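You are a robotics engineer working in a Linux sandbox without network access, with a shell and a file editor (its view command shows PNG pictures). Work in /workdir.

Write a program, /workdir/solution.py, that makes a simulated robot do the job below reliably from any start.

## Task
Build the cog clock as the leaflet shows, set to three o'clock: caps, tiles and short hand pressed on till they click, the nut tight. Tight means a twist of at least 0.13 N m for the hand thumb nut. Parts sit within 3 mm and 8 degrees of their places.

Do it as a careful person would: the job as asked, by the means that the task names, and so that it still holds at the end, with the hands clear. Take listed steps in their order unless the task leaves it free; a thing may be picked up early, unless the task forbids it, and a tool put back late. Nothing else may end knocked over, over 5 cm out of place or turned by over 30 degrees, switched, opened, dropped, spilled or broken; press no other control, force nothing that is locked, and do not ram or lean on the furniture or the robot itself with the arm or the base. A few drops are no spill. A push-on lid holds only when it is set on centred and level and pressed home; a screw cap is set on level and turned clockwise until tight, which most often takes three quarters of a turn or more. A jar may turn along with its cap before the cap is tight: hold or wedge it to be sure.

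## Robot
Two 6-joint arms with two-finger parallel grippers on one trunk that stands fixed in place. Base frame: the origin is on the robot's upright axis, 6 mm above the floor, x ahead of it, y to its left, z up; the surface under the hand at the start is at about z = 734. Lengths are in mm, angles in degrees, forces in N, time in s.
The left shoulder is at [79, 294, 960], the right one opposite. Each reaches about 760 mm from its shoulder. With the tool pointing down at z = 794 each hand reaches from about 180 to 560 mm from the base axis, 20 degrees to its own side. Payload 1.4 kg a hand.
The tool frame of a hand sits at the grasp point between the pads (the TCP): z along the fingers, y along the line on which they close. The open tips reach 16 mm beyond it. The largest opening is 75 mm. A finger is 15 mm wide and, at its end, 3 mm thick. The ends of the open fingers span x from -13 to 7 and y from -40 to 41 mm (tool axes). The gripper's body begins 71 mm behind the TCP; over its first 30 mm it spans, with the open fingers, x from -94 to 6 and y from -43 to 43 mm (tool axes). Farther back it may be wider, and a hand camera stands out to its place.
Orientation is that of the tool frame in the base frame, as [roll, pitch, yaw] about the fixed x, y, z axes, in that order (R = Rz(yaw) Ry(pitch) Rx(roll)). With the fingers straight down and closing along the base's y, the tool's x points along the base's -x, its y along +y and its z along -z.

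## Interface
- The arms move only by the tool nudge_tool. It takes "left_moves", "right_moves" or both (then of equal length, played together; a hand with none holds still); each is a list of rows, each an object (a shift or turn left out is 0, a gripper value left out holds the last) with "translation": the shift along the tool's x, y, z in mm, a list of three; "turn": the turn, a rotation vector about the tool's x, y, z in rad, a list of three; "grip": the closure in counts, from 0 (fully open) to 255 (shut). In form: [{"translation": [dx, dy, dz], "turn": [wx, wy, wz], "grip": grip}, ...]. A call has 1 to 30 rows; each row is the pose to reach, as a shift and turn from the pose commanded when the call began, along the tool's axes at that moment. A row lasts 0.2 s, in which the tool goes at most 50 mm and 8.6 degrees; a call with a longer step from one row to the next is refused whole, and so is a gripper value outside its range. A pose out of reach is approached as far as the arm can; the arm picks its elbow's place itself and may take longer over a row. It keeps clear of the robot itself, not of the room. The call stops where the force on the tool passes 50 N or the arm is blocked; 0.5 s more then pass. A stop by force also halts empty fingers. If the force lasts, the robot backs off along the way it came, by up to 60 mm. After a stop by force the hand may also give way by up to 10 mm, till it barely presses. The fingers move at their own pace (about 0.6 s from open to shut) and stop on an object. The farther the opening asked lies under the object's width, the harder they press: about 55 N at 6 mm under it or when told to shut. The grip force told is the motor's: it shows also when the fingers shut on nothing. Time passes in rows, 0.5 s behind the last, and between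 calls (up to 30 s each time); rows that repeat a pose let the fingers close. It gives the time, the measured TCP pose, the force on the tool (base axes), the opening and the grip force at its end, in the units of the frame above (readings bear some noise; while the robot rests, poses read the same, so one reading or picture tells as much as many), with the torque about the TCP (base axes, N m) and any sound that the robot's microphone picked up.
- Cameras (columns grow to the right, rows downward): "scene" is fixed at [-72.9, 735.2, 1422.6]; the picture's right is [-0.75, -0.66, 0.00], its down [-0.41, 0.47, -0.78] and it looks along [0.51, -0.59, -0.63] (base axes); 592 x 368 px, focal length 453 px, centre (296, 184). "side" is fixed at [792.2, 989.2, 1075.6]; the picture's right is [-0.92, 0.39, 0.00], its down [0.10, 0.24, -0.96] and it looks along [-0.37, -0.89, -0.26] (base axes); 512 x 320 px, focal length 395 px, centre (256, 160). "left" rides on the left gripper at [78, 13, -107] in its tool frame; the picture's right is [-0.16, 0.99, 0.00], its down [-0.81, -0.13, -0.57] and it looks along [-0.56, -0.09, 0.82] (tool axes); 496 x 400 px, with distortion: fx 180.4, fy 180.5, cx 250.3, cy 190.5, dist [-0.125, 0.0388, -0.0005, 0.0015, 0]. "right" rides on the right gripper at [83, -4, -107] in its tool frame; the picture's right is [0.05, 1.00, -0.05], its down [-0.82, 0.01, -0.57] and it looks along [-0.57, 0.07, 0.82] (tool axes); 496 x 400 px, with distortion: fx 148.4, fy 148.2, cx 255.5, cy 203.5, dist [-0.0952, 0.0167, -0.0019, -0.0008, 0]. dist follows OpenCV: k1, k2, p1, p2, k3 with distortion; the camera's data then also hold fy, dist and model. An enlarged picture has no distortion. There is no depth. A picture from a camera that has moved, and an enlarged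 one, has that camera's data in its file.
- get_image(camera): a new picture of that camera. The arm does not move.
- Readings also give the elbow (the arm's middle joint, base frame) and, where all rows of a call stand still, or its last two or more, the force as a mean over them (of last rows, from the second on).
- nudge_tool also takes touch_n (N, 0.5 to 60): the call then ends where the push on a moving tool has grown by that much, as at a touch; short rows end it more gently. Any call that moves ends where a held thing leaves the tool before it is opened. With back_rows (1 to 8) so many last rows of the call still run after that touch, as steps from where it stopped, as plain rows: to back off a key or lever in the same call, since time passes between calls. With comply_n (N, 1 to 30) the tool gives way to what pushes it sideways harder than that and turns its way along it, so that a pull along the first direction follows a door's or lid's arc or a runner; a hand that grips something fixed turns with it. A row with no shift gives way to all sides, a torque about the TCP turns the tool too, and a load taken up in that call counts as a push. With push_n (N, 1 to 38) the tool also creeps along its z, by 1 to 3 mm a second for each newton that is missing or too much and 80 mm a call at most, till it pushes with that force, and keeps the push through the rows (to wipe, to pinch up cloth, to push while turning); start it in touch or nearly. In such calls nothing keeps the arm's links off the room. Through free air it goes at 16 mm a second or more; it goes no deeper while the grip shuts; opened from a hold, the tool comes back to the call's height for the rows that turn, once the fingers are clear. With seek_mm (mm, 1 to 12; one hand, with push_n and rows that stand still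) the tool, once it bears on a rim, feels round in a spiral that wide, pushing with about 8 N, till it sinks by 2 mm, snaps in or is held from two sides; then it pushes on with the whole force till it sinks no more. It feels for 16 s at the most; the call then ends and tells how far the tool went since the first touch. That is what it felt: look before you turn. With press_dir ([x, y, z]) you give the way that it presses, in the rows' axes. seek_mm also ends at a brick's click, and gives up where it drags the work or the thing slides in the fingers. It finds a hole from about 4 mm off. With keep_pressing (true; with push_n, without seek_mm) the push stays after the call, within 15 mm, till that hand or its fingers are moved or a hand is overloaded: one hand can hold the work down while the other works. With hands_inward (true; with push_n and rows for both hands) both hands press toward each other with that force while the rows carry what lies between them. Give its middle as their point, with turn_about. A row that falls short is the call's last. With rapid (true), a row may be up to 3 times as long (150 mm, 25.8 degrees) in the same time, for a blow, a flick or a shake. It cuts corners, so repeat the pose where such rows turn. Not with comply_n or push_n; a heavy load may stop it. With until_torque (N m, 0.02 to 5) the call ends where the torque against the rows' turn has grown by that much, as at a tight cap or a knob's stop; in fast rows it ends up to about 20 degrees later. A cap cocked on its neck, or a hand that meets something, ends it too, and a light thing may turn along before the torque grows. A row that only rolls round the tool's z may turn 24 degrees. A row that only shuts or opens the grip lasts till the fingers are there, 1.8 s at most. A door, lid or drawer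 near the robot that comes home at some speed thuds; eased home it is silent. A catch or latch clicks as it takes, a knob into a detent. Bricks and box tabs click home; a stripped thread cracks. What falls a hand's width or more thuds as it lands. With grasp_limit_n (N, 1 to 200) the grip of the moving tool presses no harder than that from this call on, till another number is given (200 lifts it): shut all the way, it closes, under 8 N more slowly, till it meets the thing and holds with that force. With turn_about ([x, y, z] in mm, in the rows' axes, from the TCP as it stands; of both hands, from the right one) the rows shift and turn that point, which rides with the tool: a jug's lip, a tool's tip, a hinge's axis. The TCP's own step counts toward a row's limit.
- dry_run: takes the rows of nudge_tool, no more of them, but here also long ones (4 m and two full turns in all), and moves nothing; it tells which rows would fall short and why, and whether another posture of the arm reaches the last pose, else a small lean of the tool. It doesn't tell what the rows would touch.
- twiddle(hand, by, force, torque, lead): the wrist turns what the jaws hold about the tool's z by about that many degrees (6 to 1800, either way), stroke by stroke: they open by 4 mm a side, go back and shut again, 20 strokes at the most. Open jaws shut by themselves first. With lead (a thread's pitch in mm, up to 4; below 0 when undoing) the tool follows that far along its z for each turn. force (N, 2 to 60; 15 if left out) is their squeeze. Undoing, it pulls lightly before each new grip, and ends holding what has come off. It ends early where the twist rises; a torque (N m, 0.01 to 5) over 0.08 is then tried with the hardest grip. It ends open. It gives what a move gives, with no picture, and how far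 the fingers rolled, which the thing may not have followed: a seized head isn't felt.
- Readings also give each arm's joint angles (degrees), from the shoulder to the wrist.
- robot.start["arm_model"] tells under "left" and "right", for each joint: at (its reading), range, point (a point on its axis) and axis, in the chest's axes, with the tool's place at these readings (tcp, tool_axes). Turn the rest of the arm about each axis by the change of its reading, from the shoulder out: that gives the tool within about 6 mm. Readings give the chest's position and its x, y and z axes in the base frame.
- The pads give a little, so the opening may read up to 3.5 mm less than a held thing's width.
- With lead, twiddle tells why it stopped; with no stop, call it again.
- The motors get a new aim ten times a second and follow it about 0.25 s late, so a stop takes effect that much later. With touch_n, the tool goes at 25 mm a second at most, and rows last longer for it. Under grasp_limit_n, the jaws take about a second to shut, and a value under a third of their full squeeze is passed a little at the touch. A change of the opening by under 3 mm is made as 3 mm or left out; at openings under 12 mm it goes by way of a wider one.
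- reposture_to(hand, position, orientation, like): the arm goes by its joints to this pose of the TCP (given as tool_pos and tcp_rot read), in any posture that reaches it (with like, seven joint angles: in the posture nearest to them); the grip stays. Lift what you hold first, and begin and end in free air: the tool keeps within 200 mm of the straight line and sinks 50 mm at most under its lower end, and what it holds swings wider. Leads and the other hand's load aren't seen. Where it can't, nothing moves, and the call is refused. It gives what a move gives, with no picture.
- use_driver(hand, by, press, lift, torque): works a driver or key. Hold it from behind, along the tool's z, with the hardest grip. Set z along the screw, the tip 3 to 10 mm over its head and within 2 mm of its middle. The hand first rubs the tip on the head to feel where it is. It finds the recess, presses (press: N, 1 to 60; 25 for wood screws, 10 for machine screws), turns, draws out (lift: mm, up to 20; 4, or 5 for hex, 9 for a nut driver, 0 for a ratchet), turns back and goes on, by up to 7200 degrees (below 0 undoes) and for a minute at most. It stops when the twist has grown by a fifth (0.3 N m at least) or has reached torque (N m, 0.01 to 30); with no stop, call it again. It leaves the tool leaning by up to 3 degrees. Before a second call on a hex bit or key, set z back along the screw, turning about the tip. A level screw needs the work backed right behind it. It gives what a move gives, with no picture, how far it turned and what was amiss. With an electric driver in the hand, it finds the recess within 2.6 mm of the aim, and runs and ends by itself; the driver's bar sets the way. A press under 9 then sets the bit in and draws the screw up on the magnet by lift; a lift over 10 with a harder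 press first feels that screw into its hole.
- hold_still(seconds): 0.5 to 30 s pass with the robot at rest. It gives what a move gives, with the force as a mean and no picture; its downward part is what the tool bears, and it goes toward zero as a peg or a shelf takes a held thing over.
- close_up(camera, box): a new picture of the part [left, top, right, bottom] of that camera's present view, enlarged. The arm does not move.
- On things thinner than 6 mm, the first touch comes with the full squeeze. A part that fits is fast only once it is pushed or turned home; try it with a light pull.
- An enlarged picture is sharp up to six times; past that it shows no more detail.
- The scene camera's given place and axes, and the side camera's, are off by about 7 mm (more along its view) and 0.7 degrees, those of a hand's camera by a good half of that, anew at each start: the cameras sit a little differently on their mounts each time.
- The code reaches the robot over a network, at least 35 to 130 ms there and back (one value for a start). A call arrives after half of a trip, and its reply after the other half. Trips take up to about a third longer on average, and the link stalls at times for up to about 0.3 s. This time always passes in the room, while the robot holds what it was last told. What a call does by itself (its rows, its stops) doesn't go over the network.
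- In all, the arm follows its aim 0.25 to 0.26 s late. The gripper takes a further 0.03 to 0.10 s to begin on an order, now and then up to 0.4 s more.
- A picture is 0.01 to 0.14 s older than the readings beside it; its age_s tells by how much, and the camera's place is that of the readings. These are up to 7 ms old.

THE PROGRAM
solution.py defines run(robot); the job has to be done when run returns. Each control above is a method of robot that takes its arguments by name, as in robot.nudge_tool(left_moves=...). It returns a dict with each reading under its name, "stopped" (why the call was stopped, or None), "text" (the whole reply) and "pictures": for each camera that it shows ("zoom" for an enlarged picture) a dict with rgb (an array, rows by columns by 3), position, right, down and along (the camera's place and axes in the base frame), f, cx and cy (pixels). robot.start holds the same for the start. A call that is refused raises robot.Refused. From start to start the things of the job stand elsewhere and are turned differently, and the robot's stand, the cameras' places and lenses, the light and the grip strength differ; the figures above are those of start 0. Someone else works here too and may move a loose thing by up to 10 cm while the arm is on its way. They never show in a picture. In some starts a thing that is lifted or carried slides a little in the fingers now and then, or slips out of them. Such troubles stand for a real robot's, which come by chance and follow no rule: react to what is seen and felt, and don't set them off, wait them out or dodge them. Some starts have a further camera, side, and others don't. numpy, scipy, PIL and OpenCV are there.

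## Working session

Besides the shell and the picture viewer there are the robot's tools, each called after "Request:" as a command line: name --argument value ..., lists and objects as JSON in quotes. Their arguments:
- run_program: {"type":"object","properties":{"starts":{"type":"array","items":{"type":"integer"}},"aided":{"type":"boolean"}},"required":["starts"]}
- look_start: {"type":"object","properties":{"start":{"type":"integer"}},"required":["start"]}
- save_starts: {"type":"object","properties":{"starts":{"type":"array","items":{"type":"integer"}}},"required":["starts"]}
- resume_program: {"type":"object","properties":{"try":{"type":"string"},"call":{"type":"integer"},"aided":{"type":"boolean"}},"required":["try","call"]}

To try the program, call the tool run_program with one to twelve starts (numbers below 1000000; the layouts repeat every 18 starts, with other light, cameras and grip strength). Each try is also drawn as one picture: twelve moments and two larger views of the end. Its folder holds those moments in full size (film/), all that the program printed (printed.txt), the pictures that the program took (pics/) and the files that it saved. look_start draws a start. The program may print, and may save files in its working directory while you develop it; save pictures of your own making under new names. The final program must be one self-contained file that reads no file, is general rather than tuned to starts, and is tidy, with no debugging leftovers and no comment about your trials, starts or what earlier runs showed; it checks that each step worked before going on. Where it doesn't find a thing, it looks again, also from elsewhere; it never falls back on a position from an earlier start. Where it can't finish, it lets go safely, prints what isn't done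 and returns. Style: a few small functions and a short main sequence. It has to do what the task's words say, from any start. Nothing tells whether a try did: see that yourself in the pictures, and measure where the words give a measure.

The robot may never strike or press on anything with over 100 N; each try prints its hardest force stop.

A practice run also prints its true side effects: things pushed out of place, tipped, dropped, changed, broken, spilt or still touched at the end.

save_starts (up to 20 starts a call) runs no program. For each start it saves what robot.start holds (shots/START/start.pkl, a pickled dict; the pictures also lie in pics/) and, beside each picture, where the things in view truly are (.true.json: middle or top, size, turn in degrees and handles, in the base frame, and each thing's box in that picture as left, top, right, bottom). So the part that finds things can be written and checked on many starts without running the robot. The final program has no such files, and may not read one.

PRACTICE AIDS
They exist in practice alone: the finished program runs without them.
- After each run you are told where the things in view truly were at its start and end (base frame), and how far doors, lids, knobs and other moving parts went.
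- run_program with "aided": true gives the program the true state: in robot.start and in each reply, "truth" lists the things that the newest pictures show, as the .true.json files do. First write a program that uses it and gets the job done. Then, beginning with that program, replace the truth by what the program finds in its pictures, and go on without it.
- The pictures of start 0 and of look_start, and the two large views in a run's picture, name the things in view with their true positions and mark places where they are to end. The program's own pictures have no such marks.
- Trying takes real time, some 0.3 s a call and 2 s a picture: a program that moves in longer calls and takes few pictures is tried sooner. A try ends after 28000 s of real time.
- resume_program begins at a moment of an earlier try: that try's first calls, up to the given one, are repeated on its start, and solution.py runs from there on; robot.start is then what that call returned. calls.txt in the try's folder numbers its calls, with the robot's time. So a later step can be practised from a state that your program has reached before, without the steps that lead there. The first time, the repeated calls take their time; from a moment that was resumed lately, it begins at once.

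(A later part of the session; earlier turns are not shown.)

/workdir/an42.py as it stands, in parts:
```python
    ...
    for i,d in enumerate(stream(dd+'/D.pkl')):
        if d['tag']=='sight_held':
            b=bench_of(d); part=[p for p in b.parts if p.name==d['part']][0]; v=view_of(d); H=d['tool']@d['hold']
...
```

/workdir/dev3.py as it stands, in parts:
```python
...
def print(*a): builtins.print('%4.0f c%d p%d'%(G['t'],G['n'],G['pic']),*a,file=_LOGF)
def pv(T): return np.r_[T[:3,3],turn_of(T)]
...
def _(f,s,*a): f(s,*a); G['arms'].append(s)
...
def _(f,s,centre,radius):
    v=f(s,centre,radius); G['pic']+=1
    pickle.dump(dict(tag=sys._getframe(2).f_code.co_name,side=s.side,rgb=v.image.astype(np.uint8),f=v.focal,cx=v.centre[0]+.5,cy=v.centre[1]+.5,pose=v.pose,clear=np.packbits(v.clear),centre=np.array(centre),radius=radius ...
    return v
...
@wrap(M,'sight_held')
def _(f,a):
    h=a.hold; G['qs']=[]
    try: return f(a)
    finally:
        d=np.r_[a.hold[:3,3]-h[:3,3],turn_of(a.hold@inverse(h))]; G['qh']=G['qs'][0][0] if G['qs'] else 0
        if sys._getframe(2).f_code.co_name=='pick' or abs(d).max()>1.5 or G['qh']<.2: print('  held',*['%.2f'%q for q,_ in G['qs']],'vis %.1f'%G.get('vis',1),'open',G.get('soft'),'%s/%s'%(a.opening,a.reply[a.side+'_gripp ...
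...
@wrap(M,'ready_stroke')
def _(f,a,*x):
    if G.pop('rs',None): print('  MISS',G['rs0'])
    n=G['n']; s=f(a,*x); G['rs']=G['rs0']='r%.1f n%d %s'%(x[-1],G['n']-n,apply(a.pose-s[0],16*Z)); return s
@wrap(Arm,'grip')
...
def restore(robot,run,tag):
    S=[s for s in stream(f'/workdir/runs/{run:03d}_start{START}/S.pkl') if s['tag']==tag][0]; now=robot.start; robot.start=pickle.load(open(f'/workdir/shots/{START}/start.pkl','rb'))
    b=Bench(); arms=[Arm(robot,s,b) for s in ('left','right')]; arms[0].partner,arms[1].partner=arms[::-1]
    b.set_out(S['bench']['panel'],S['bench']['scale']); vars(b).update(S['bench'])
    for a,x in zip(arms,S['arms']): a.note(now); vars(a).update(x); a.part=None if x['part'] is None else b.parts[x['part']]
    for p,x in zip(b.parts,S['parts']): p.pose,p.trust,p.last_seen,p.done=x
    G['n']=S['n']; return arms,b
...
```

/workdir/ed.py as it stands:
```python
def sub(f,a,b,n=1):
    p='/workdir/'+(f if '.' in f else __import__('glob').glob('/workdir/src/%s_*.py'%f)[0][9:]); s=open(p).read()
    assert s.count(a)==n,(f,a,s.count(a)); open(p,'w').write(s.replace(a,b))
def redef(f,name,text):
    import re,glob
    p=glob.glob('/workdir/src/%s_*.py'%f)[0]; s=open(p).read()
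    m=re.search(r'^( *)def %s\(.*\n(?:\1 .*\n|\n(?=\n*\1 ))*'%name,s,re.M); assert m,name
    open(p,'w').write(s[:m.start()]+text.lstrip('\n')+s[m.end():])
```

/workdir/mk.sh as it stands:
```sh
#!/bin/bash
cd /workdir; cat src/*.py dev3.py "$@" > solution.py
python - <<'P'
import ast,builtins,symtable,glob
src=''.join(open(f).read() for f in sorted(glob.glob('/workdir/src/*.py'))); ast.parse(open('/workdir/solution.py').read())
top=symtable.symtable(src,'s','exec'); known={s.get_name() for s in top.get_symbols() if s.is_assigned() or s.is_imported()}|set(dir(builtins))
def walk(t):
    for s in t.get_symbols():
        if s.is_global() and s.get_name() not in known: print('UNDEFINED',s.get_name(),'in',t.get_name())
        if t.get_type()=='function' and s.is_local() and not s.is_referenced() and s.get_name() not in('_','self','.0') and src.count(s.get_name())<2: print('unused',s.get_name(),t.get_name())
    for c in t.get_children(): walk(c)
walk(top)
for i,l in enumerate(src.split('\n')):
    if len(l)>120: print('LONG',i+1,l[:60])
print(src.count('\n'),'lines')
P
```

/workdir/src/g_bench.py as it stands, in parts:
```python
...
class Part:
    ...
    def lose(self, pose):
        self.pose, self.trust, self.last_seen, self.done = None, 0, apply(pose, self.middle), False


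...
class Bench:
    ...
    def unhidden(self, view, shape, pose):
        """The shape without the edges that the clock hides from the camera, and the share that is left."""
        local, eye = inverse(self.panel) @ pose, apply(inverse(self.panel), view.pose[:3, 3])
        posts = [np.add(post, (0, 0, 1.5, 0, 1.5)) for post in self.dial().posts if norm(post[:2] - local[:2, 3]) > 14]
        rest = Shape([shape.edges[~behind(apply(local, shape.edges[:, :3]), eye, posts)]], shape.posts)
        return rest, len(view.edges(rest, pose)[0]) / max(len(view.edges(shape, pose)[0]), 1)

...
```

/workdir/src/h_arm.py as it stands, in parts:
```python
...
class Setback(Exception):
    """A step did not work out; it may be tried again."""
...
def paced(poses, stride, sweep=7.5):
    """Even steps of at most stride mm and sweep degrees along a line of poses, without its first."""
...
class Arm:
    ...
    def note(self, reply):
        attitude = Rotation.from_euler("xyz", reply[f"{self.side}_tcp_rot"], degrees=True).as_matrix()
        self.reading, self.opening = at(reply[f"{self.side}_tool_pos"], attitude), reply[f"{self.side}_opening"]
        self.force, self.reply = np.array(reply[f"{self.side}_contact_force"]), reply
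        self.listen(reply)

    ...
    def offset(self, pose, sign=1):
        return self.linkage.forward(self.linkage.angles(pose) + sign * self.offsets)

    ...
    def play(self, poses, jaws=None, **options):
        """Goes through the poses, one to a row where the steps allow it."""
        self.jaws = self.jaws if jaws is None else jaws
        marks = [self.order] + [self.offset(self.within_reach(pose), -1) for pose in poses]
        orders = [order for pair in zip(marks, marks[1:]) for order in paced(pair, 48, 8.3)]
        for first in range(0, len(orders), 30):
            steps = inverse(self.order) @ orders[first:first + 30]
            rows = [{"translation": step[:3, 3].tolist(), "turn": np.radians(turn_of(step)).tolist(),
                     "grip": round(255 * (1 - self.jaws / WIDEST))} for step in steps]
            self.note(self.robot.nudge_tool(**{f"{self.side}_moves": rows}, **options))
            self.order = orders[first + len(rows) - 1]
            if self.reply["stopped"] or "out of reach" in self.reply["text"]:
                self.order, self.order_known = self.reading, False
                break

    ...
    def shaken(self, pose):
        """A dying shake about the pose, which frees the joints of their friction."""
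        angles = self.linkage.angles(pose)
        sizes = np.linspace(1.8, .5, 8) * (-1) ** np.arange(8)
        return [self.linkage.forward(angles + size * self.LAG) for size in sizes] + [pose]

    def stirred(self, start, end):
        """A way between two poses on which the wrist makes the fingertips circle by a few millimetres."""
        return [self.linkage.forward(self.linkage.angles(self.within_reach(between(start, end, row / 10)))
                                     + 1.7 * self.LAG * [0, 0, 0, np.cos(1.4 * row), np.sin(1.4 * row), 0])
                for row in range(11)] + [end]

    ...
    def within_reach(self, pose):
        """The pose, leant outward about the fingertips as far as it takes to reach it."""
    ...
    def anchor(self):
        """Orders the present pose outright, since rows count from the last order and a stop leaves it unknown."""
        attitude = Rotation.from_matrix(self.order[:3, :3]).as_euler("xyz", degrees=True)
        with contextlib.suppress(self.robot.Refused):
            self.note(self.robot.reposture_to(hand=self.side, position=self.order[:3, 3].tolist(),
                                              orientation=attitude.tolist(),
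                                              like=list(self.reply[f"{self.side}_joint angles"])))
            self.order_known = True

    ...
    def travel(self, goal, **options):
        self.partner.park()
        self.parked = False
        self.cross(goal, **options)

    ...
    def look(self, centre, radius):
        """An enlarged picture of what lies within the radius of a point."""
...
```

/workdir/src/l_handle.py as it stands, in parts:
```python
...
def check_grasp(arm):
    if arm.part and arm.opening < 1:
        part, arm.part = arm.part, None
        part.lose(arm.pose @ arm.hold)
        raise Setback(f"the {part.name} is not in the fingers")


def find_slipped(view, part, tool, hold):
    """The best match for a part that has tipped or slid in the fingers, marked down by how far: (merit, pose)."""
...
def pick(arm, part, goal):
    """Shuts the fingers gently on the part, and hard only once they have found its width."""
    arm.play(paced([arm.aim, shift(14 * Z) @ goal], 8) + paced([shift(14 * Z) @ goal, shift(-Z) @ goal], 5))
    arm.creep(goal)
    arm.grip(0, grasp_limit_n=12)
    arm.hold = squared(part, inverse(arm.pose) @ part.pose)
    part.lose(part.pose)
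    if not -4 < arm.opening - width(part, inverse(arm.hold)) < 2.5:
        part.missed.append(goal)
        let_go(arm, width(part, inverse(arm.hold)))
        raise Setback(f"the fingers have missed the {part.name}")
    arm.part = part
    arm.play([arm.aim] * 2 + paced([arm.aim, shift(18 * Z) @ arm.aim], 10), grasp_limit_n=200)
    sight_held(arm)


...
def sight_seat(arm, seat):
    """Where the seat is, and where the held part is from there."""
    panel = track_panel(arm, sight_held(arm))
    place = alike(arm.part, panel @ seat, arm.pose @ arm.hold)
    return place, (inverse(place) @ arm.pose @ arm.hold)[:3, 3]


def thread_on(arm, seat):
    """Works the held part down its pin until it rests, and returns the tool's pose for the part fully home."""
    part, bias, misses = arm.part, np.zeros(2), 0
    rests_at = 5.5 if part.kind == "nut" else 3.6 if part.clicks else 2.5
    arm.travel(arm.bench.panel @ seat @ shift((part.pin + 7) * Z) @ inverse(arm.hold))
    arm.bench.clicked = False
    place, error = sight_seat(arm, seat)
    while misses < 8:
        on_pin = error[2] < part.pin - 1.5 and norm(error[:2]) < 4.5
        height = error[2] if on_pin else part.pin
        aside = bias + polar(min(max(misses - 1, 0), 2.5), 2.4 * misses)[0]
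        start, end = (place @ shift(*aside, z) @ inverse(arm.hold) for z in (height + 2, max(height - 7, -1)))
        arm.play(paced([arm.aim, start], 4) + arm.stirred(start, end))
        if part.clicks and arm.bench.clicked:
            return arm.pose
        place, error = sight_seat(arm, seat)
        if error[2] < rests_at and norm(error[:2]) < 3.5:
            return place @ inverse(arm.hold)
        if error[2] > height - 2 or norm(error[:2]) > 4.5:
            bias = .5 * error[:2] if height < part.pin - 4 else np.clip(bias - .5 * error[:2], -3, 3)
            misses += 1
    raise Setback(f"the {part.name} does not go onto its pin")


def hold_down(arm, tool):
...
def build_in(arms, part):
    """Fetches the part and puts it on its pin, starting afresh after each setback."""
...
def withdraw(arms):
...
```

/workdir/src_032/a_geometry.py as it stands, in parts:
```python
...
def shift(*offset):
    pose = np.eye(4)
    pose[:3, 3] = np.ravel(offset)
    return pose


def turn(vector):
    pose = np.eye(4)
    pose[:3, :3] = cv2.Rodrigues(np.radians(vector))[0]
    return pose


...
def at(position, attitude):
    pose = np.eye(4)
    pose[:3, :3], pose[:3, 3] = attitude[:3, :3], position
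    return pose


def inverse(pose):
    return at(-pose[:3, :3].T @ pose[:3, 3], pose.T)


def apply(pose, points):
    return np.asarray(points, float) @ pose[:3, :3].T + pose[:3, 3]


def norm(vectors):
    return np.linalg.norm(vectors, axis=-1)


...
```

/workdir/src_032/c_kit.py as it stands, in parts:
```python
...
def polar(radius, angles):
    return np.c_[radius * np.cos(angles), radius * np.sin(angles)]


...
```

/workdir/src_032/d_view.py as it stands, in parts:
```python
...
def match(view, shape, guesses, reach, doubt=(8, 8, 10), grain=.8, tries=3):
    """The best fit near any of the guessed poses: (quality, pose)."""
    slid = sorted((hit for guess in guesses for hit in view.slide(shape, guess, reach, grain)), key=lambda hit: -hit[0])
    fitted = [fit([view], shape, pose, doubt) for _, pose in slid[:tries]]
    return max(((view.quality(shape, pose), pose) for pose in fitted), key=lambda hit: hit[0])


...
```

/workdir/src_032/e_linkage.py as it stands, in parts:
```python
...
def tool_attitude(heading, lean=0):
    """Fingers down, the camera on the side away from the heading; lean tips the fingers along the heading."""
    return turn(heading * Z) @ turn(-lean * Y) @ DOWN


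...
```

```bash
cd /workdir && cp -r src src_037 && cat > e37.py <<'E'
from ed import *
sub('h','''                self.order, self.order_known = self.reading, False
                break''','''                for arm in (self, self.partner):
                    arm.note(self.reply)
                    arm.order, arm.order_known = arm.reading, False
                break''')
sub('h','since rows count from the last order and a stop leaves it unknown.','since rows count from the last order and any stop leaves it unknown.')
redef('l','sight_held','''
def sight_held(arm, reaches=(2,)):
    """Measures how the part sits in the fingers, unless it is hidden, and returns the picture."""
    check_grasp(arm)
    part, hits = arm.part, [(0, None)]
    view = arm.look(apply(arm.pose @ arm.hold, part.middle), part.radius + 16)
    tool = view.pose @ inverse(arm.mount)
    shape, in_sight = arm.bench.unhidden(view, part.shape, tool @ arm.hold)
    guesses = [tool @ arm.hold @ turn(by * Z) for by in (range(-15, 16, 5) if part.kind == "hand" else [0])]
    for reach in reaches if in_sight > .5 else []:
        quality, pose = match(view, shape, guesses, reach, (1, 2, .3), grain=.35, tries=3)
        hits.append((quality - .03 * (reach - 2), pose))
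    if in_sight > .8 and all(quality < .42 for quality, _ in hits):
        hits.append(find_slipped(view, part, tool, arm.hold))
    quality, pose = max(hits, key=lambda hit: hit[0])
    on_pin = norm((tool @ arm.hold - arm.bench.panel @ part.seat)[:3, 3]) < part.pin
    if quality > (.25 if on_pin else .13):
        arm.hold = inverse(tool) @ pose
    elif in_sight > .8 and not on_pin:
        raise Setback(f"the {part.name} does not sit right in the fingers")
    return view
''')
sub('l','''grasp_limit_n=200)
    sight_held(arm)''','''grasp_limit_n=200)
    sight_held(arm, (2, 5))''')
redef('l','thread_on','''
def thread_on(arm, seat):
    """Works the held part down its pin until it rests, and returns the tool's pose for the part fully home."""
    part, misses, beside = arm.part, 0, True
    rests_at = 5.5 if part.kind == "nut" else 3.6 if part.clicks else 2.5
    while misses < 8:
        if beside:
            arm.travel(arm.bench.panel @ seat @ shift((part.pin + 7) * Z) @ inverse(arm.hold), settle=misses > 0)
            (place, error), bias, arm.bench.clicked = sight_seat(arm, seat), np.zeros(2), False
        height = error[2] if error[2] < part.pin - 1.5 and not beside else part.pin
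        aside = bias + polar(min(max(misses - 1, 0), 2.5), 2.4 * misses)[0]
        start, end = (place @ shift(*aside, z) @ inverse(arm.hold) for z in (height + 2, max(height - 7, -1)))
        arm.play(paced([arm.aim, start], 4) + arm.stirred(start, end))
        if part.clicks and arm.bench.clicked:
            return arm.pose
        place, error = sight_seat(arm, seat)
        if error[2] < rests_at and norm(error[:2]) < 3.5:
            return place @ inverse(arm.hold)
        beside = norm(error[:2]) > 5 or not arm.order_known
        if beside or error[2] > height - 2:
            bias = .5 * error[:2] if height < part.pin - 4 else np.clip(bias - .5 * error[:2], -3, 3)
            misses += 1
    raise Setback(f"the {part.name} does not go onto its pin")
''')
E
python3 e37.py && cat t26.py && cat > t27.py <<'E'
def main(robot):
    arms,b=restore(robot,37,'long hand')
    for p in b.parts[-2:]: build_in(arms,p)
    withdraw(arms)
E
./mk.sh t27.py; cat src/j_find.py src/k_plan.py
```

```text
def step(a,P,v):
    e=apply(P-a.pose,16*Z); kind,g,c=v; d=g*e*min(1,c/norm(g*e))
    an,ai=a.linkage.solve(np.array([a.pose,a.aim]))[0]; J=np.radians(a.linkage.levers(an,apply(a.pose,16*Z)))
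    if kind=='C': a.play([shift(d)@a.aim])
    if kind=='J': a.play([a.linkage.forward(ai+d@np.linalg.pinv(J))])
    if kind=='W': w=np.array([1,1,1,4,4,.1]); a.play([a.linkage.forward(ai+w*(d@np.linalg.pinv(w[:,None]*J)))])
def main(robot):
    b=Bench(); arms=[Arm(robot,s,b) for s in ('left','right')]; arms[0].partner,arms[1].partner=arms[::-1]
    b.set_out(shift(541,-15,760)@turn(-90*Z),1.); L=[]
    for a,(x,y),lean in ((arms[1],(530,-15),30),(arms[0],(480,120),10)):
        h0=a.linkage.heading(np.array([x,y,0]))
        way=[shift(x,y,870)@tool_attitude(h0+h,lean)@shift(-2.5,0,-16) for h in range(48,15,-8)]; P=way[0]
        a.travel(P,jaws=29)
        for k in range(4):
            for v in (('C',.5,1.),('C',.7,1.6),('J',.5,1.),('J',.7,1.6),('W',.7,1.6)):
                if k%2: a.play(way+way[::-1]+[P]*2)
                else: a.play([shift(0,0,z)@P for z in (20,20,14,9,4,-1)])
                E=[apply(a.pose-P,16*Z)]
                while len(E)<9 and norm(E[-1])>1.2: step(a,P,v); E.append(apply(a.pose-P,16*Z))
                L.append((a.side,k%2,v,np.array(E)))
    pickle.dump(L,open('L.pkl','wb'))
1659 lines

# ---------------------------------------------------------------- finding the parts

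SURE = .32  # the least merit of a match that is believed


def attitudes(part, thorough):
    """Ways in which the part may lie, grouped by slant; a cog's or a hand's turn about its own axis is found later."""
    upright = [SPINS[::9] if part.kind == "tile" else SPINS[:1]]
    if not thorough:
        return upright
    if part.hub:
        return upright + [SPINS[::20] @ turn(by * X) for by in (11, 24)]
    if part.kind == "tile":
        return upright + [SPINS[::9] @ turn(180 * X)] + [
            np.vstack([SPINS[::6] @ turn(by * axis) for axis in (X, Y, -X, -Y)]) for by in (18, 33, 48, 90)]
    return upright + [SPINS[::9] @ turn(by * X) for by in (30, 60, 90, 135, 180)[:3 if part.kind == "nut" else 5]]


def rate(view, part, quality, pose):
    """A match, marked down where the colour is off or the part would not lie flat: (merit, pose, part)."""
    off_colour = max(abs(view.warmth(apply(pose, part.middle)) - part.warmth) - .3, 0)
    return quality - .6 * off_colour - .07 * (tilt(pose) > 6), pose, part


def recognise(view, part, spot, thorough):
    hits = []
    for group in attitudes(part, thorough):
        guesses = [at(spot, attitude) @ shift(-part.middle) for attitude in group]
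        if part.hub:
            hubs = [match(view, part.hub, [guess], 30, (1, 1, 6), tries=1 if thorough else 2)[1] for guess in guesses]
            guesses = [view.spin(part.shape, hub) for hub in hubs]
        doubt, tries = ((8, 8, 10), 4) if thorough else ((.7, 8, 10), 1 if part.hub else 3)
        hits.append(rate(view, part, *match(view, part.shape, guesses, 2 if part.hub else 22, doubt, .7, tries)))
    return max(hits, key=lambda hit: hit[0])


def identify(view, bench, spot, thorough, expected=()):
    """Takes note of the loose part that lies at a point, unless a better match for it is known elsewhere."""
    loose = sorted((part for part in bench.parts[::-1] if not part.done), key=lambda part: -part.trust)
    loose = {part.name.split(" at ")[0]: part for part in loose}.values()
    eye = view.pose[:3, 3]
    taken = [apply(part.pose, part.middle) - eye for part in bench.parts if part.pose is not None]

    def free(hit):
        ray = unit(apply(hit[1], hit[2].middle) - eye)
        return all(norm(np.cross(ray, place)) > 11 for place in taken)

    def best_of(hits):
        return max(filter(free, hits), key=lambda hit: hit[0] + .12 * bool(hit[2].hub), default=(0, None, None))

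    hits = [*expected] + [recognise(view, part, spot, False) for part in loose]
    merit, _, likeliest = best_of(hits)
    hits += [recognise(view, part, spot, True) for part in loose
             if merit < .5 and (thorough and part.pose is None or part is likeliest and merit > .2)]
    merit, pose, part = best_of(hits)
    if merit > SURE and merit + len(expected) > part.trust:
        part.pose, part.trust = pose, merit + len(expected)


def busy_spots(view, centre, radius):
    """Pixels where edges of many directions meet, unlike wood grain and straight borders; the nearest first."""
    steps = np.arange(-radius, radius)
    places = centre + steps[:, None, None] * X + steps[:, None] * Y
    pixels = view.project(places)
    colour = cv2.GaussianBlur(np.log(sample(view.image, pixels) + 20), (0, 0), 1)
    slopes = np.gradient(colour, axis=0) + 1j * np.gradient(colour, axis=1)
    doubled = (slopes ** 2).sum(2) * cv2.erode(sample(view.clear, pixels), np.ones((9, 9)))
    doubled = np.dstack([doubled.real, doubled.imag]) / (abs(doubled)[..., None] + .1 ** 2)
    business = cv2.GaussianBlur(norm(doubled), (0, 0), 7) - norm(cv2.GaussianBlur(doubled, (0, 0), 7))
    peaks = (business == cv2.dilate(business, np.ones((31, 31)))) & (business > .05) & (norm(places - centre) < radius)
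    return pixels[peaks][np.argsort(norm(places[peaks] - centre))]


def find_mat(views, bench):
    """Sets the mat's edges by the lighter border that runs along them."""
    for side, axis in np.ndindex(2, 2):
        outward = np.arange(*((280, 440), (122, 200))[axis])
        local = ((2 * side - 1) * outward[:, None] * (X, Y)[axis]
                 + np.linspace(-1, 1, 70)[:, None, None] * (130 * Y, 330 * X)[axis])
        points, rise = apply(bench.mat_pose, local), np.zeros(len(outward) - 4)
        for view in views:
            pixels = view.project(points)
            light = np.log(sample(view.smooth, pixels).mean(2) + 10)
            seen = sample(view.clear, pixels).all(1) & (norm(points - view.pose[:3, 3]) < 450).all(1)
            rise += np.clip(light[seen, 4:] - light[seen, :-4], -.15, .15).sum(0)
        first = (rise >= rise.max() / 2).argmax()
        bench.mat[side, axis] = (2 * side - 1) * (outward[first + rise[first:first + 7].argmax()] + 2 + MAT_BORDER)


def scan(arms, centre, wanted, effort):
    """Looks down on a stretch of the bench for the wanted parts; with more effort, from a less usual side."""
    arm = min(arms, key=lambda arm: norm(centre - arm.linkage.points[0]))
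    bench, poses = arm.bench, arm.viewpoints(centre, 290)
    if len(poses) == 0:
        return []
    arm.travel(poses[min(25 * (effort // 2), len(poses) - 1)], jaws=0)
    wide = arm.look(centre, 200)
    for pixel in busy_spots(wide, centre + 5 * Z, 160):
        spot, above = (wide.on_level(pixel, pose[2, 3] + 5) for pose in (bench.mat_pose, bench.panel))
        on_panel = norm(above - bench.panel[:3, 3]) < PANEL_RADIUS
        spot, (x, y) = above if on_panel else spot, abs(bench.local(spot))
        known = [wide.project(apply(part.pose, part.points)) for part in bench.parts
                 if part.pose is not None and not part.done]
        if all(part.pose is not None for part in wanted):
            break
        if on_panel and all(part.last_seen is None for part in wanted):
            continue
        if x < 520 and y < 230 + 20 * effort and all(norm(pixels - pixel).min() > 7 for pixels in known):
            identify(arm.look(spot, 75), bench, spot, effort > 0)
    return [wide]


def stretches(bench):
    """The middles of stretches that cover the bench, in a line from its right to its left."""
    return apply(bench.mat_pose, [(x, y * (-1) ** column * (1 if x else 1.4), 0)
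                                  for column, x in enumerate((330, 170, 0, -170, -330)) for y in (-115, 115)])


def survey(arms, bench):
    find_mat([view for centre in stretches(bench) for view in scan(arms, centre, bench.parts, 0)], bench)


def search(arms, part):
    """Looks for a part where it was last seen, and then everywhere."""
    bench, centres = arms[0].bench, list(stretches(arms[0].bench))
    if part.last_seen is not None:
        near = np.r_[part.last_seen[:2], bench.mat_pose[2, 3]]
        centres = sorted([near] + centres, key=lambda centre: norm(centre - near))
    for effort, centre in itertools.product((1, 2), centres):
        scan(arms, centre, [part], effort)
        if part.pose is not None:
            return
    raise Setback(f"the {part.name} is nowhere to be seen")


# ---------------------------------------------------------------- choosing grips

def tumbled(part):
    return part.pose is not None and tilt(part.pose) > 55


def grips(part, any_way=False):
    """Poses of the tool in the part's frame, by heading and form, with the fingertips just above its foot."""
    def grip(heading, lean, x):
        if any_way:
            return shift(part.middle) @ tool_attitude(heading, lean) @ shift(-x, 0, 1 - FINGERTIP)
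        rise = part.collar + max(np.subtract((5, -8), x) * np.sin(np.radians(lean)))
        rise += 1.5 * (part.kind == "hand" and closes_poorly(part, tool_attitude(heading)))
        return shift(rise * Z) @ tool_attitude(heading, lean) @ shift(-x, 0, -FINGERTIP)

    if any_way:
        forms = [(lean, -1) for lean in range(-180, 180, 5)]
    else:
        forms = [(lean, min(lean / 8 - 1, 4)) for lean in range(-40, 61, 5)] + [(lean, -6) for lean in (-15, -5, 5)]
    return np.array([[grip(heading, *form) for form in forms] for heading in part.headings])


def closes_poorly(part, grip):
    """Whether the jaws close along a hand's blade, or along the panel's rim, where they let it tip under a tile."""
    return abs(grip[..., :3, 1] @ part.poor_closing) > .6


def width(part, grip):
    return part.sides[abs(grip[..., :2, 1]).argmax(-1)]


def strain(arm, tools):
    """How awkward each pose of the tool is for the arm; infinite where it cannot be had."""
    angles, margin = arm.linkage.solve(tools.reshape(-1, 4, 4))
    lean = angle(-tools[..., 2, :3].reshape(-1, 3), np.array([.14, 0, 1]))
    cost = (lean / 20) ** 2 + (np.maximum(55 - angles[:, 2], 0) / 16) ** 2 + (angles[:, 5] / 120) ** 2
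    return np.where((margin > 2) & (lean < 50), cost + 4 / np.maximum(margin, 1), np.inf).reshape(tools.shape[:-2])


def trouble(arm, part, pose, holds):
    """The strain of each grip with the part at this pose, and the lack of room for it."""
    tools, widths, bench = pose @ holds, width(part, holds), arm.bench
    cost = strain(arm, tools) + 1.3 * closes_poorly(part, holds)
    for margin, most in ((-3, 6), (1.5, np.inf), (6, 1)):
        relief = bench.relief(margin, part)
        for size in np.unique(widths):
            some = (widths == size) & (cost < np.inf)
            lack = np.maximum(-bench.headroom(relief, hand_points(size + PLAY, arm.mount), tools[some]), 0)
            cost[some] += np.minimum((lack / 3) ** 2, most)
    return cost


def seating_trouble(arm, part, holds):
    cost = 2 * trouble(arm, part, arm.bench.panel @ part.seat, holds)
    return cost.min(0) if part.round else cost


def resting_lean(holds):
    """The tool's lean for setting the part down, upright or else on its side, and how unwelcome that is."""
    lean = np.degrees(np.arctan2(-holds[..., 2, 0], -holds[..., 2, 2]))
    on_side = abs(lean - 7) > 78
    lean = lean - 90 * np.sign(lean) * on_side
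    return np.clip(lean, -33, 47), ((lean - np.clip(lean, -33, 47)) / 12) ** 2 + 14 * on_side


def choose_grip(arms, part, detour):
    """The best arm and grip for the part, and whether it can go to its seat without being set down on the way."""
    holds, plans = grips(part, tumbled(part)), []
    seatings = [np.array(99.) if tumbled(part) else seating_trouble(arm, part, holds) for arm in arms]
    by_stages = min(seating.min() for seating in seatings) + detour + resting_lean(holds)[1]
    points = apply(part.pose, part.points)
    resting = shift(np.clip((arms[0].bench.ground(points) - points[:, 2]).max(), 0, 6) * Z) @ part.pose
    off_centre = np.maximum(((holds[..., :3, 3] - part.middle) * holds[..., :3, 0]).sum(-1) - 1, 0)
    for arm, seating in zip(arms, seatings):
        direct = (seating < by_stages) & (not tumbled(part))
        costs = trouble(arm, part, resting, holds) + np.where(direct, seating, by_stages) + (off_centre / 5) ** 2
        for missed in part.missed:
            costs += 8 * np.exp(4 * (((resting @ holds) * missed)[..., :3, :3].sum((-1, -2)) - 3))
        plans.append((costs.min(), arm, holds.reshape(-1, 4, 4)[costs.argmin()], direct.flat[costs.argmin()]))
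    cost, *plan = min(plans, key=lambda plan: plan[0])
    if cost == np.inf:
        part.lose(part.pose)
        raise Setback(f"the {part.name} is out of reach")
    return plan


def choose_seat(arm):
    """The held part's pose on the panel; a round one is turned as suits the arm."""
    part, spins = arm.part, SPINS[::3] if arm.part.round else SPINS[:1]
    costs = trouble(arm, part, arm.bench.panel @ part.seat, spins @ inverse(arm.hold))
    return part.seat @ spins[costs.argmin()], costs.min()


def choose_rest(arms, arm):
    """A pose of the tool that sets the held part on the mat where it is easily taken again for its seat."""
    part, bench, holds = arm.part, arm.bench, grips(arm.part)
    carried = apply(arm.hold, part.points[::2])
    points = np.vstack([hand_points(arm.opening + PLAY, arm.mount), carried])
    attitude = tool_attitude(0, resting_lean(inverse(arm.hold))[0])
    above = shift(*-apply(attitude @ arm.hold, part.middle)[:2], -apply(attitude, points)[:, 2].min()) @ attitude
    spots = apply(bench.mat_pose, [(x, y, 0) for x in range(-320, 321, 20) for y in range(-140, 141, 20)])
    spots = spots[(bench.inset(spots) > 30) & (norm(spots - bench.panel[:3, 3]) > PANEL_RADIUS + 40)]
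    places = (np.array([shift(spot) for spot in spots])[:, None] @ SPINS[::10]).reshape(-1, 4, 4)
    onward = []
    for taker in arms:
        seating = np.broadcast_to(seating_trouble(taker, part, holds), holds.shape[:2]).ravel()
        best = seating.argsort(kind="stable")[:24:3] if part.round else seating.argsort()[:6]
        tools = (places @ level(above @ arm.hold))[:, None] @ holds.reshape(-1, 4, 4)[best]
        onward.append((strain(taker, tools) + seating[best]).min(1))
    costs = strain(arm, places @ above) + np.min(onward, 0)
    best = costs.argsort()[:800]
    tools, costs = places[best] @ above, costs[best]
    for margin, weight in ((6, 10), (20, 1)):
        costs += weight * np.clip(-bench.headroom(bench.relief(margin, part), points, tools) - .5, 0, 2)
    return tools[costs.argmin()]



def choose_prop(arm, tool):
    """A pose in which the other hand bears on the panel over a foot, well clear of this one; None if there is none."""
    other, bench = arm.partner, arm.bench
    points, busy = hand_points(0, other.mount), KDTree(apply(tool, hand_points(arm.opening + PLAY, arm.mount)))
    feet = apply(bench.panel, [on_dial(hour + 1.5, 104 * bench.scale)[:3, 3] for hour in range(0, 12, 3)])
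    on_its_side = sorted(feet, key=lambda foot: -foot[1] * other.linkage.points[0, 1])[:2]
    foot = max(on_its_side, key=lambda foot: norm(foot - tool[:3, 3]))
    poses = np.array([shift(foot) @ tool_attitude(other.linkage.heading(foot) + swerve, lean) @ turn(roll * Z)
                      @ shift(-FINGERTIP * Z)
                      for swerve in range(-40, 41, 20) for lean in range(10, 60, 6) for roll in range(-90, 91, 30)])
    lack = -bench.headroom(bench.relief(3), points, poses)
    poses[:, 2, 3] += lack
    gaps = np.array([busy.query(apply(pose, points[::20]))[0].min() for pose in poses])
    costs = strain(other, poses) + (160 / (gaps + 1)) ** 2 + (lack / 4) ** 2
    return poses[costs.argmin()] if costs.min() < 25 and norm(foot - tool[:3, 3]) > 120 else None
```

Request:
resume_program --try "037_start68" --call 508

```text
start 68: the program crashed; ended at 788 s after 0 calls; force stops 0; side effects: the hand isn't clear of cogs short; picture: runs/038_start68/film.png
truly, at the start (base frame, mm): copper cog wheel middle [516.0, 353.0, 765.0], turned -136.0 degrees; silver cog wheel middle [411.0, 388.0, 765.0], turned -19.0 degrees; teal cog wheel middle [705.0, 320.0, 761.0], turned -27.0 degrees; gold cog wheel middle [643.0, 397.0, 765.0], turned 110.0 degrees; red cog wheel middle [407.0, 295.0, 765.0], turned 173.0 degrees; blue cog wheel middle [532.0, 450.0, 765.0], turned 79.0 degrees; long clock hand middle [685.0, -57.0, 763.0], turned 44.0 degrees; arbor cap middle [499.0, -91.0, 765.0], turned -91.0 degrees; arbor cap middle [603.0, -123.0, 765.0], turned -154.0 degrees; arbor cap middle [364.0, -180.0, 755.0], turned -99.0 degrees; number twelve tile middle [429.0, -233.0, 764.0], turned -166.0 degrees; number three tile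 middle [435.0, -80.0, 764.0], turned -28.0 degrees; number six tile middle [419.0, -170.0, 764.0], turned -95.0 degrees; number nine tile middle [366.0, -237.0, 760.0], turned 110.0 degrees; short clock hand middle [364.0, -122.0, 764.0], turned 172.0 degrees; hand thumb nut middle [545.0, -67.0, 764.0], turned -179.0 degrees
truly, at the end (base frame, mm): copper cog wheel middle [560.0, 169.0, 794.0], turned -151.0 degrees; silver cog wheel middle [559.0, 83.0, 794.0], turned -48.0 degrees; teal cog wheel middle [486.0, 126.0, 794.0], turned -43.0 degrees; gold cog wheel middle [584.0, 126.0, 807.0], turned 90.0 degrees; red cog wheel middle [510.0, 169.0, 807.0], turned 161.0 degrees; blue cog wheel middle [509.0, 84.0, 807.0], turned 38.0 degrees; long clock hand middle [685.0, -57.0, 763.0], turned 44.0 degrees; arbor cap middle [510.0, 169.0, 818.0], turned -65.0 degrees; arbor cap middle [584.0, 126.0, 818.0], turned -128.0 degrees; arbor cap middle [510.0, 83.0, 818.0], turned -109.0 degrees; number twelve tile middle [631.0, 125.0, 792.0], turned -91.0 degrees; number three tile middle [534.0, 29.0, 792.0], turned -90.0 degrees; number six tile middle [438.0, 127.0, 792.0], turned -91.0 degrees; number nine tile middle [535.0, 223.0, 792.0], turned -91.0 degrees; short clock hand middle [534.0, 104.0, 831.0], turned -90.0 degrees; hand thumb nut middle [545.0, -67.0, 764.0], turned -179.0 degrees
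Traceback (most recent call last):
  File "solution.py", line 1782, in run
    b=G['arms'][0].bench; snap('end')
      ~~~~~~~~~^^^
IndexError: list index out of range
```

```bash
cd /workdir && tail -3 runs/038_start68/log.txt; ls shots
```

```text
                                                                                                                                       ~~~~^^^^^^^^^^^^^^^^^^^^^^^^^^^^^^^^^^^^^^^^^^
FileNotFoundError: [Errno 2] No such file or directory: '/workdir/shots/68/start.pkl'

0
1
10
11
12
13
14
15
16
17
18
19
2
20
21
22
23
24
25
26
27
28
29
3
30
31
32
33
34
35
36
4
41
5
6
7
8
9
```

Request:
save_starts --starts '[68]'

```text
shots/68: start.pkl, pics/000_scene.true.json, pics/000_right.true.json, pics/000_left.true.json, pics/000_side.true.json
```

Request:
resume_program --try "037_start68" --call 508

```text
start 68: the program ran to its end; ended at 810 s after 12 calls; force stops 0; side effects: cogs long is still touched; picture: runs/040_start68/film.png
truly, at the start (base frame, mm): copper cog wheel middle [516.0, 353.0, 765.0], turned -136.0 degrees; silver cog wheel middle [411.0, 388.0, 765.0], turned -19.0 degrees; teal cog wheel middle [705.0, 320.0, 761.0], turned -27.0 degrees; gold cog wheel middle [643.0, 397.0, 765.0], turned 110.0 degrees; red cog wheel middle [407.0, 295.0, 765.0], turned 173.0 degrees; blue cog wheel middle [532.0, 450.0, 765.0], turned 79.0 degrees; long clock hand middle [685.0, -57.0, 763.0], turned 44.0 degrees; arbor cap middle [499.0, -91.0, 765.0], turned -91.0 degrees; arbor cap middle [603.0, -123.0, 765.0], turned -154.0 degrees; arbor cap middle [364.0, -180.0, 755.0], turned -99.0 degrees; number twelve tile middle [429.0, -233.0, 764.0], turned -166.0 degrees; number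 three tile middle [435.0, -80.0, 764.0], turned -28.0 degrees; number six tile middle [419.0, -170.0, 764.0], turned -95.0 degrees; number nine tile middle [366.0, -237.0, 760.0], turned 110.0 degrees; short clock hand middle [364.0, -122.0, 764.0], turned 172.0 degrees; hand thumb nut middle [545.0, -67.0, 764.0], turned -179.0 degrees
truly, at the end (base frame, mm): copper cog wheel middle [560.0, 169.0, 794.0], turned -151.0 degrees; silver cog wheel middle [559.0, 83.0, 794.0], turned -48.0 degrees; teal cog wheel middle [486.0, 126.0, 794.0], turned -43.0 degrees; gold cog wheel middle [584.0, 126.0, 807.0], turned 90.0 degrees; red cog wheel middle [510.0, 169.0, 807.0], turned 161.0 degrees; blue cog wheel middle [509.0, 84.0, 807.0], turned 38.0 degrees; long clock hand middle [682.0, -59.0, 775.0], turned 44.0 degrees; arbor cap middle [510.0, 169.0, 818.0], turned -65.0 degrees; arbor cap middle [584.0, 126.0, 818.0], turned -128.0 degrees; arbor cap middle [510.0, 83.0, 818.0], turned -109.0 degrees; number twelve tile middle [631.0, 125.0, 792.0], turned -91.0 degrees; number three tile middle [534.0, 29.0, 792.0], turned -90.0 degrees; number six tile middle [438.0, 127.0, 792.0], turned -91.0 degrees; number nine tile middle [535.0, 223.0, 792.0], turned -91.0 degrees; short clock hand middle [534.0, 104.0, 831.0], turned -90.0 degrees; hand thumb nut middle [545.0, -67.0, 764.0], turned -179.0 degrees
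```

```bash
cd /workdir && cut -c1-150 runs/039_start68/log.txt
```

```text
cut: runs/039_start68/log.txt: No such file or directory
```

```bash
cd /workdir && cut -c1-150 runs/040_start68/log.txt
```

```text
   0 c508 p-1 PART long hand
   0 c508 p-1  plan right lean 40/40 j4 48 STAGED cost 7.7
 799 c511 p0   id long hand [657. -66.] z-3.5 tilt 1 ( long hand 0.37 long hand 0.37 )
 807 c518 p0   creep [-2.9 -1.8  0.9] 6 [ 0.8  0.5 -0.2] F [11.8  3.6 -0.8]
 810 c520 p0 Traceback (most recent call last):
  File "solution.py", line 1780, in run
    try: (M.get('main') or _run)(Counting(robot))
         ~~~~~~~~~~~~~~~~~~~~~~~^^^^^^^^^^^^^^^^^
  File "solution.py", line 1801, in main
    for p in b.parts[-2:]: build_in(arms,p)
                           ~~~~~~~~^^^^^^^^
  File "solution.py", line 1686, in g
    def g(*a,**k): return after(f,*a,**k)
                          ~~~~~^^^^^^^^^^
  File "solution.py", line 1718, in _
    def _(f,arms,p): p.done or (snap(p.name),print('PART',p.name)); return f(arms,p)
                                                                           ~^^^^^^^^
  File "solution.py", line 1535, in build_in
    pick(arm, part, goal)
    ~~~~^^^^^^^^^^^^^^^^^
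  File "solution.py", line 1351, in pick
    sight_held(arm, (2, 5))
    ~~~~~~~~~~^^^^^^^^^^^^^
  File "solution.py", line 1686, in g
    def g(*a,**k): return after(f,*a,**k)
                          ~~~~~^^^^^^^^^^
TypeError: _() takes 2 positional arguments but 3 were given

 810 c520 p0 END real 25 s, in calls 24, cpu 2 rss 144 panel moved [-2.5  1.1 -0.2]
```

```bash
cd /workdir && python3 - <<'E'
from ed import *
sub('dev3.py','''def _(f,a):
    h=a.hold; G['qs']=[]
    try: return f(a)''','''def _(f,a,*x):
    h=a.hold; G['qs']=[]
    try: return f(a,*x)''')
E
cat > t27.py <<'E'
def main(robot):
    arms,b=restore(robot,37,'long hand'); L,R=arms
    park=at(L.linkage.points[0] * [1, 1.2, 0] + [250, 0, 980], tool_attitude(0))
    L.order=L.offset(L.within_reach(park),-1); L.parked=True; R.parked=False; R.order,R.order_known,R.jaws=R.reading,False,0
    print('at stop',pv(inverse(L.aim)@L.pose)); stale=L.reading
    L.play(L.shaken(L.aim)); print('shaken',pv(inverse(L.aim)@L.pose))
    L.anchor(); L.play(L.shaken(L.aim)); print('anchored',pv(inverse(L.aim)@L.pose))
    o=L.order; L.play([L.offset(stale)]); L.order=o   # put the offset back to exercise the recovery
    b.parts[-2].lose(b.parts[-2].pose)
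    for p in b.parts[-2:]: build_in(arms,p)
    withdraw(arms)
E
./mk.sh t27.py
```

```text
1659 lines
```

Request:
resume_program --try "037_start68" --call 515

```text
start 68: the program ran to its end; ended at 1040 s after 155 calls; force stops 0; side effects: none; picture: runs/041_start68/film.png
truly, at the start (base frame, mm): copper cog wheel middle [516.0, 353.0, 765.0], turned -136.0 degrees; silver cog wheel middle [411.0, 388.0, 765.0], turned -19.0 degrees; teal cog wheel middle [705.0, 320.0, 761.0], turned -27.0 degrees; gold cog wheel middle [643.0, 397.0, 765.0], turned 110.0 degrees; red cog wheel middle [407.0, 295.0, 765.0], turned 173.0 degrees; blue cog wheel middle [532.0, 450.0, 765.0], turned 79.0 degrees; long clock hand middle [685.0, -57.0, 763.0], turned 44.0 degrees; arbor cap middle [499.0, -91.0, 765.0], turned -91.0 degrees; arbor cap middle [603.0, -123.0, 765.0], turned -154.0 degrees; arbor cap middle [364.0, -180.0, 755.0], turned -99.0 degrees; number twelve tile middle [429.0, -233.0, 764.0], turned -166.0 degrees; number three tile middle [435.0, -80.0, 764.0], turned -28.0 degrees; number six tile middle [419.0, -170.0, 764.0], turned -95.0 degrees; number nine tile middle [366.0, -237.0, 760.0], turned 110.0 degrees; short clock hand middle [364.0, -122.0, 764.0], turned 172.0 degrees; hand thumb nut middle [545.0, -67.0, 764.0], turned -179.0 degrees
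truly, at the end (base frame, mm): copper cog wheel middle [559.0, 170.0, 794.0], turned -151.0 degrees; silver cog wheel middle [559.0, 84.0, 794.0], turned -48.0 degrees; teal cog wheel middle [485.0, 127.0, 794.0], turned -44.0 degrees; gold cog wheel middle [584.0, 127.0, 807.0], turned 90.0 degrees; red cog wheel middle [510.0, 169.0, 807.0], turned 162.0 degrees; blue cog wheel middle [510.0, 85.0, 807.0], turned 39.0 degrees; long clock hand middle [569.0, 127.0, 835.0], turned 0.0 degrees; arbor cap middle [510.0, 170.0, 818.0], turned -65.0 degrees; arbor cap middle [584.0, 127.0, 818.0], turned -128.0 degrees; arbor cap middle [510.0, 84.0, 818.0], turned -109.0 degrees; number twelve tile middle [631.0, 127.0, 792.0], turned -90.0 degrees; number three tile middle [534.0, 30.0, 792.0], turned -90.0 degrees; number six tile middle [438.0, 127.0, 792.0], turned -90.0 degrees; number nine tile middle [534.0, 224.0, 792.0], turned -90.0 degrees; short clock hand middle [534.0, 105.0, 831.0], turned -90.0 degrees; hand thumb nut middle [534.0, 127.0, 853.0], turned -161.0 degrees
```

```bash
cd /workdir && cut -c1-150 $(ls -d runs/*_start68 | tail -1)/log.txt
```

```text
   0 c508 p-1 at stop [ 3.1  1.4  2.3 -0.4  0.5 -0.6]
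 808 c509 p-1 shaken [ 3.3  1.8  3.3 -0.5  0.8 -0.6]
 812 c511 p-1 anchored [-0.5  0.4  0.2 -0.2  0.1  0. ]
 812 c512 p-1 PART long hand
 812 c512 p-1  search long hand [656.4 -68.  759.7]
 817 c517 p1   no [674. -58. 767.] ( long hand 0.08 long hand 0.07 )
 817 c518 p2   id long hand [608. -82.] z-3.1 tilt 0 ( long hand 0.60 nut 0.15 )
 817 c518 p2  plan right lean 30/30 j4 54 STAGED cost 1.5
 822 c520 p3   id long hand [608. -80.] z-4.0 tilt 1 ( long hand 0.55 long hand 0.55 )
 826 c523 p3   creep [-0.9 -0.2  3.3] 2 [-0.5  0.1  0.5] F [-0.7 -0.6  1.7]
 830 c526 p4   held 0.46 0.46 vis 1.0 open 16.8/8.9 16.2/49.4 [-0.9  0.  -0.8 -0.7  0.2 -1.1]
 830 c526 p4   seatcost inf j4 14
 838 c530 p4  set down long hand [448.6  -3.5 764.6]
 838 c530 p4  plan left lean 15/15 j4 70 direct cost 0.2
 848 c533 p5   id long hand [449.  -6.] z-1.9 tilt 1 ( long hand 0.53 long hand 0.53 )
 856 c540 p5   creep [-2.7  4.  -1.9] 6 [-0.   0.4 -1.1] F [-5.8  5.4  2.4]
 859 c543 p6   held 0.31 0.31 0.17 vis 1.0 open 16.8/14.9 16.2/52.3 [-0.4 -0.1 -0.3  0.4  0.3  1.1]
 859 c543 p6   seatcost 0.2 j4 59
 863 c546 p8   seat 0.26 0.54 [-0.8 11.8 19.2  1.4  1.1  1.6] F [ 5.2 -1.7  1. ]
 868 c549 p10   seat 0.24 0.54 [-6.6  7.2  7.   1.1  1.1  0.8] F [-4.9  2.5  4.1]
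 873 c552 p12   seat 0.22 0.53 [-0.2  4.1 20.3  0.4 -0.2  0.4] F [-1.8  0.9 -0.6]
 877 c555 p14   seat 0.22 0.52 [-0.6  4.1 15.1  0.1 -0.5  0.4] F [ 2.9 -1.  14.4]
 882 c558 p16   seat 0.21 0.52 [ 1.4  3.4 15.1  0.3 -0.5  0.4] F [-0.4  1.1 15.5]
 887 c561 p18   seat 0.21 0.53 [ 1.3  2.3 14.9  0.5 -0.6  0.4] F [-5.4  1.1 14.7]
 892 c563 p19   held 0.20 0.19 vis 1.0 open 16.8/14.9 16.2/52.5 [0. 0. 0. 0. 0. 0.]
 892 c564 p20   seat 0.20 0.52 [ 1.4  2.8 15.4  0.5 -1.5  0.4] F [ 1.2  0.1 17.5]
 896 c567 p22   seat 0.22 0.53 [ 1.8  1.6 15.2  0.8 -0.9  0.4] F [-2.1  2.1 16.7]
 901 c570 p24   seat 0.22 0.53 [ 1.6  1.7 15.1  0.  -1.7  0.5] F [-5.4  3.2 14.7]
 906 c573 p26   seat 0.24 0.51 [-1.5 -1.4  7.   0.2 -0.6  0.4] F [-7.2  3.8  3.8]
 910 c576 p28   seat 0.24 0.52 [-1.3 -1.2  7.   0.1 -1.3  0.5] F [-5.7  1.7 13.7]
 910 c576 p28 Trying again: the long hand does not go onto its pin.
 921 c580 p28  set down long hand [390.8 456.2 763.9]
 921 c580 p28  plan left lean 10/10 j4 108 direct cost 0.1
 924 c582 p29   id long hand [391. 458.] z-1.6 tilt 1 ( long hand 0.53 long hand 0.53 )
 932 c589 p29   creep [-6.3  2.  -0.4] 6 [ 1.  -0.  -0.5] F [-4.5 -0.2  2.3]
 935 c592 p30   held 0.35 0.35 0.35 vis 1.0 open 16.4/14.3 16.0/56.1 [-0.  -0.2 -0.1  0.1  0.5  1.3]
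 935 c592 p30   seatcost 0.3 j4 50
 940 c595 p32   panel 0.54 [-1.9  5.5  0.2]
 940 c595 p32   seat 0.25 0.54 [-8.7  0.3 18.2  0.7  0.6  0.7] F [ 1.6 -0.4  1.7]
 944 c598 p34   seat 0.27 0.55 [-4.4  2.6 14.8 -0.1  0.3  0.8] F [-2.3 -0.2 11.4]
 949 c601 p36   seat 0.23 0.55 [-4.4  3.9 17.5  0.5  0.9  0.5] F [-4.4  1.2 -1.5]
 954 c604 p38   seat 0.27 0.55 [-1.3  3.4 14.6 -0.4 -0.2  0.2] F [ 1.  -0.5 13.2]
 958 c607 p40   seat 0.28 0.55 [-0.9  3.1 14.5  0.2 -0.3  0.4] F [-0.1  0.4 13.7]
 963 c610 p42   seat 0.30 0.55 [-1.1  3.  14.6  0.  -0.2  0.3] F [-7.9  3.1 12. ]
 968 c613 p44   seat 0.29 0.55 [-1.1  2.8 14.6  0.2 -0.5  0.4] F [-3.2  2.4 14.4]
 972 c616 p46   seat 0.28 0.54 [ 0.6 -0.8 -0.7  0.8  0.   0.1] F [ 7.9 -3.9  4.7]
 976 c620 p48   confirm 0.42 [ 0.8 -0.3  1.5] tilt 10 yaw 0.4
 976 c620 p48 PART nut
 976 c620 p48  plan left lean 30/30 j4 48 direct cost 5.7
 981 c622 p49   id nut [543. -56.] z+1.0 tilt 0 ( nut 0.53 nut 0.53 )
 990 c631 p49   creep [-2.6  4.1 -2.7] 8 [ 1.1  0.  -0.9] F [ 8.5 -7.   0.9]
 993 c634 p50   held 0.41 0.41 0.41 vis 1.0 open 15.5/13.2 14.9/56.4 [ 0.1 -0.2 -0.   0.1 -0.3 -0.1]
 993 c634 p50   seatcost 1.3 j4 88
 997 c637 p52   panel 0.49 [ 2.6 -8.4 -0.5]
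 997 c637 p52   seat 0.37 0.49 [ 5.1  6.2  8.4  1.3  0.9 -0.5] F [ 4.9 -2.1  0.1]
1005 c640 p54   seat 0.39 0.48 [ 4.5  4.4  7.2 -0.1 -1.4  0.4] F [-2.1  1.4 10.4]
1009 c643 p56   seat 0.41 0.48 [-3.3  3.1 11.6  0.6  0.4  0.8] F [-1.2  0.2  0.3]
1014 c646 p58   seat 0.41 0.48 [ 3.9  0.8  7.6 -0.5 -1.4  0.8] F [ 0.4 -0.3 13.8]
1018 c649 p60   seat 0.41 0.47 [ 4.5  0.4  7.5 -0.3 -1.8  0.8] F [-7.6  3.6 11.7]
1022 c652 p62   seat 0.42 0.48 [ 4.1  1.   7.4 -0.5 -1.9  0.8] F [-0.8  0.2 15.7]
1027 c655 p64   seat 0.42 0.47 [ 3.6  0.2  7.8 -0.4 -2.5  0.8] F [-0.5  0.8 14.6]
1032 c658 p66   seat 0.40 0.49 [ 1.7 -0.7  4.5 -0.  -0.1  0.5] F [-0.4  1.4 13.7]
1035 c662 p68   confirm 0.50 [0.4 0.9 5.3] tilt 0 
1040 c663 p68 END real 387 s, in calls 353, cpu 36 rss 152 panel moved [ 0.2 -4.1 -0. ]
```

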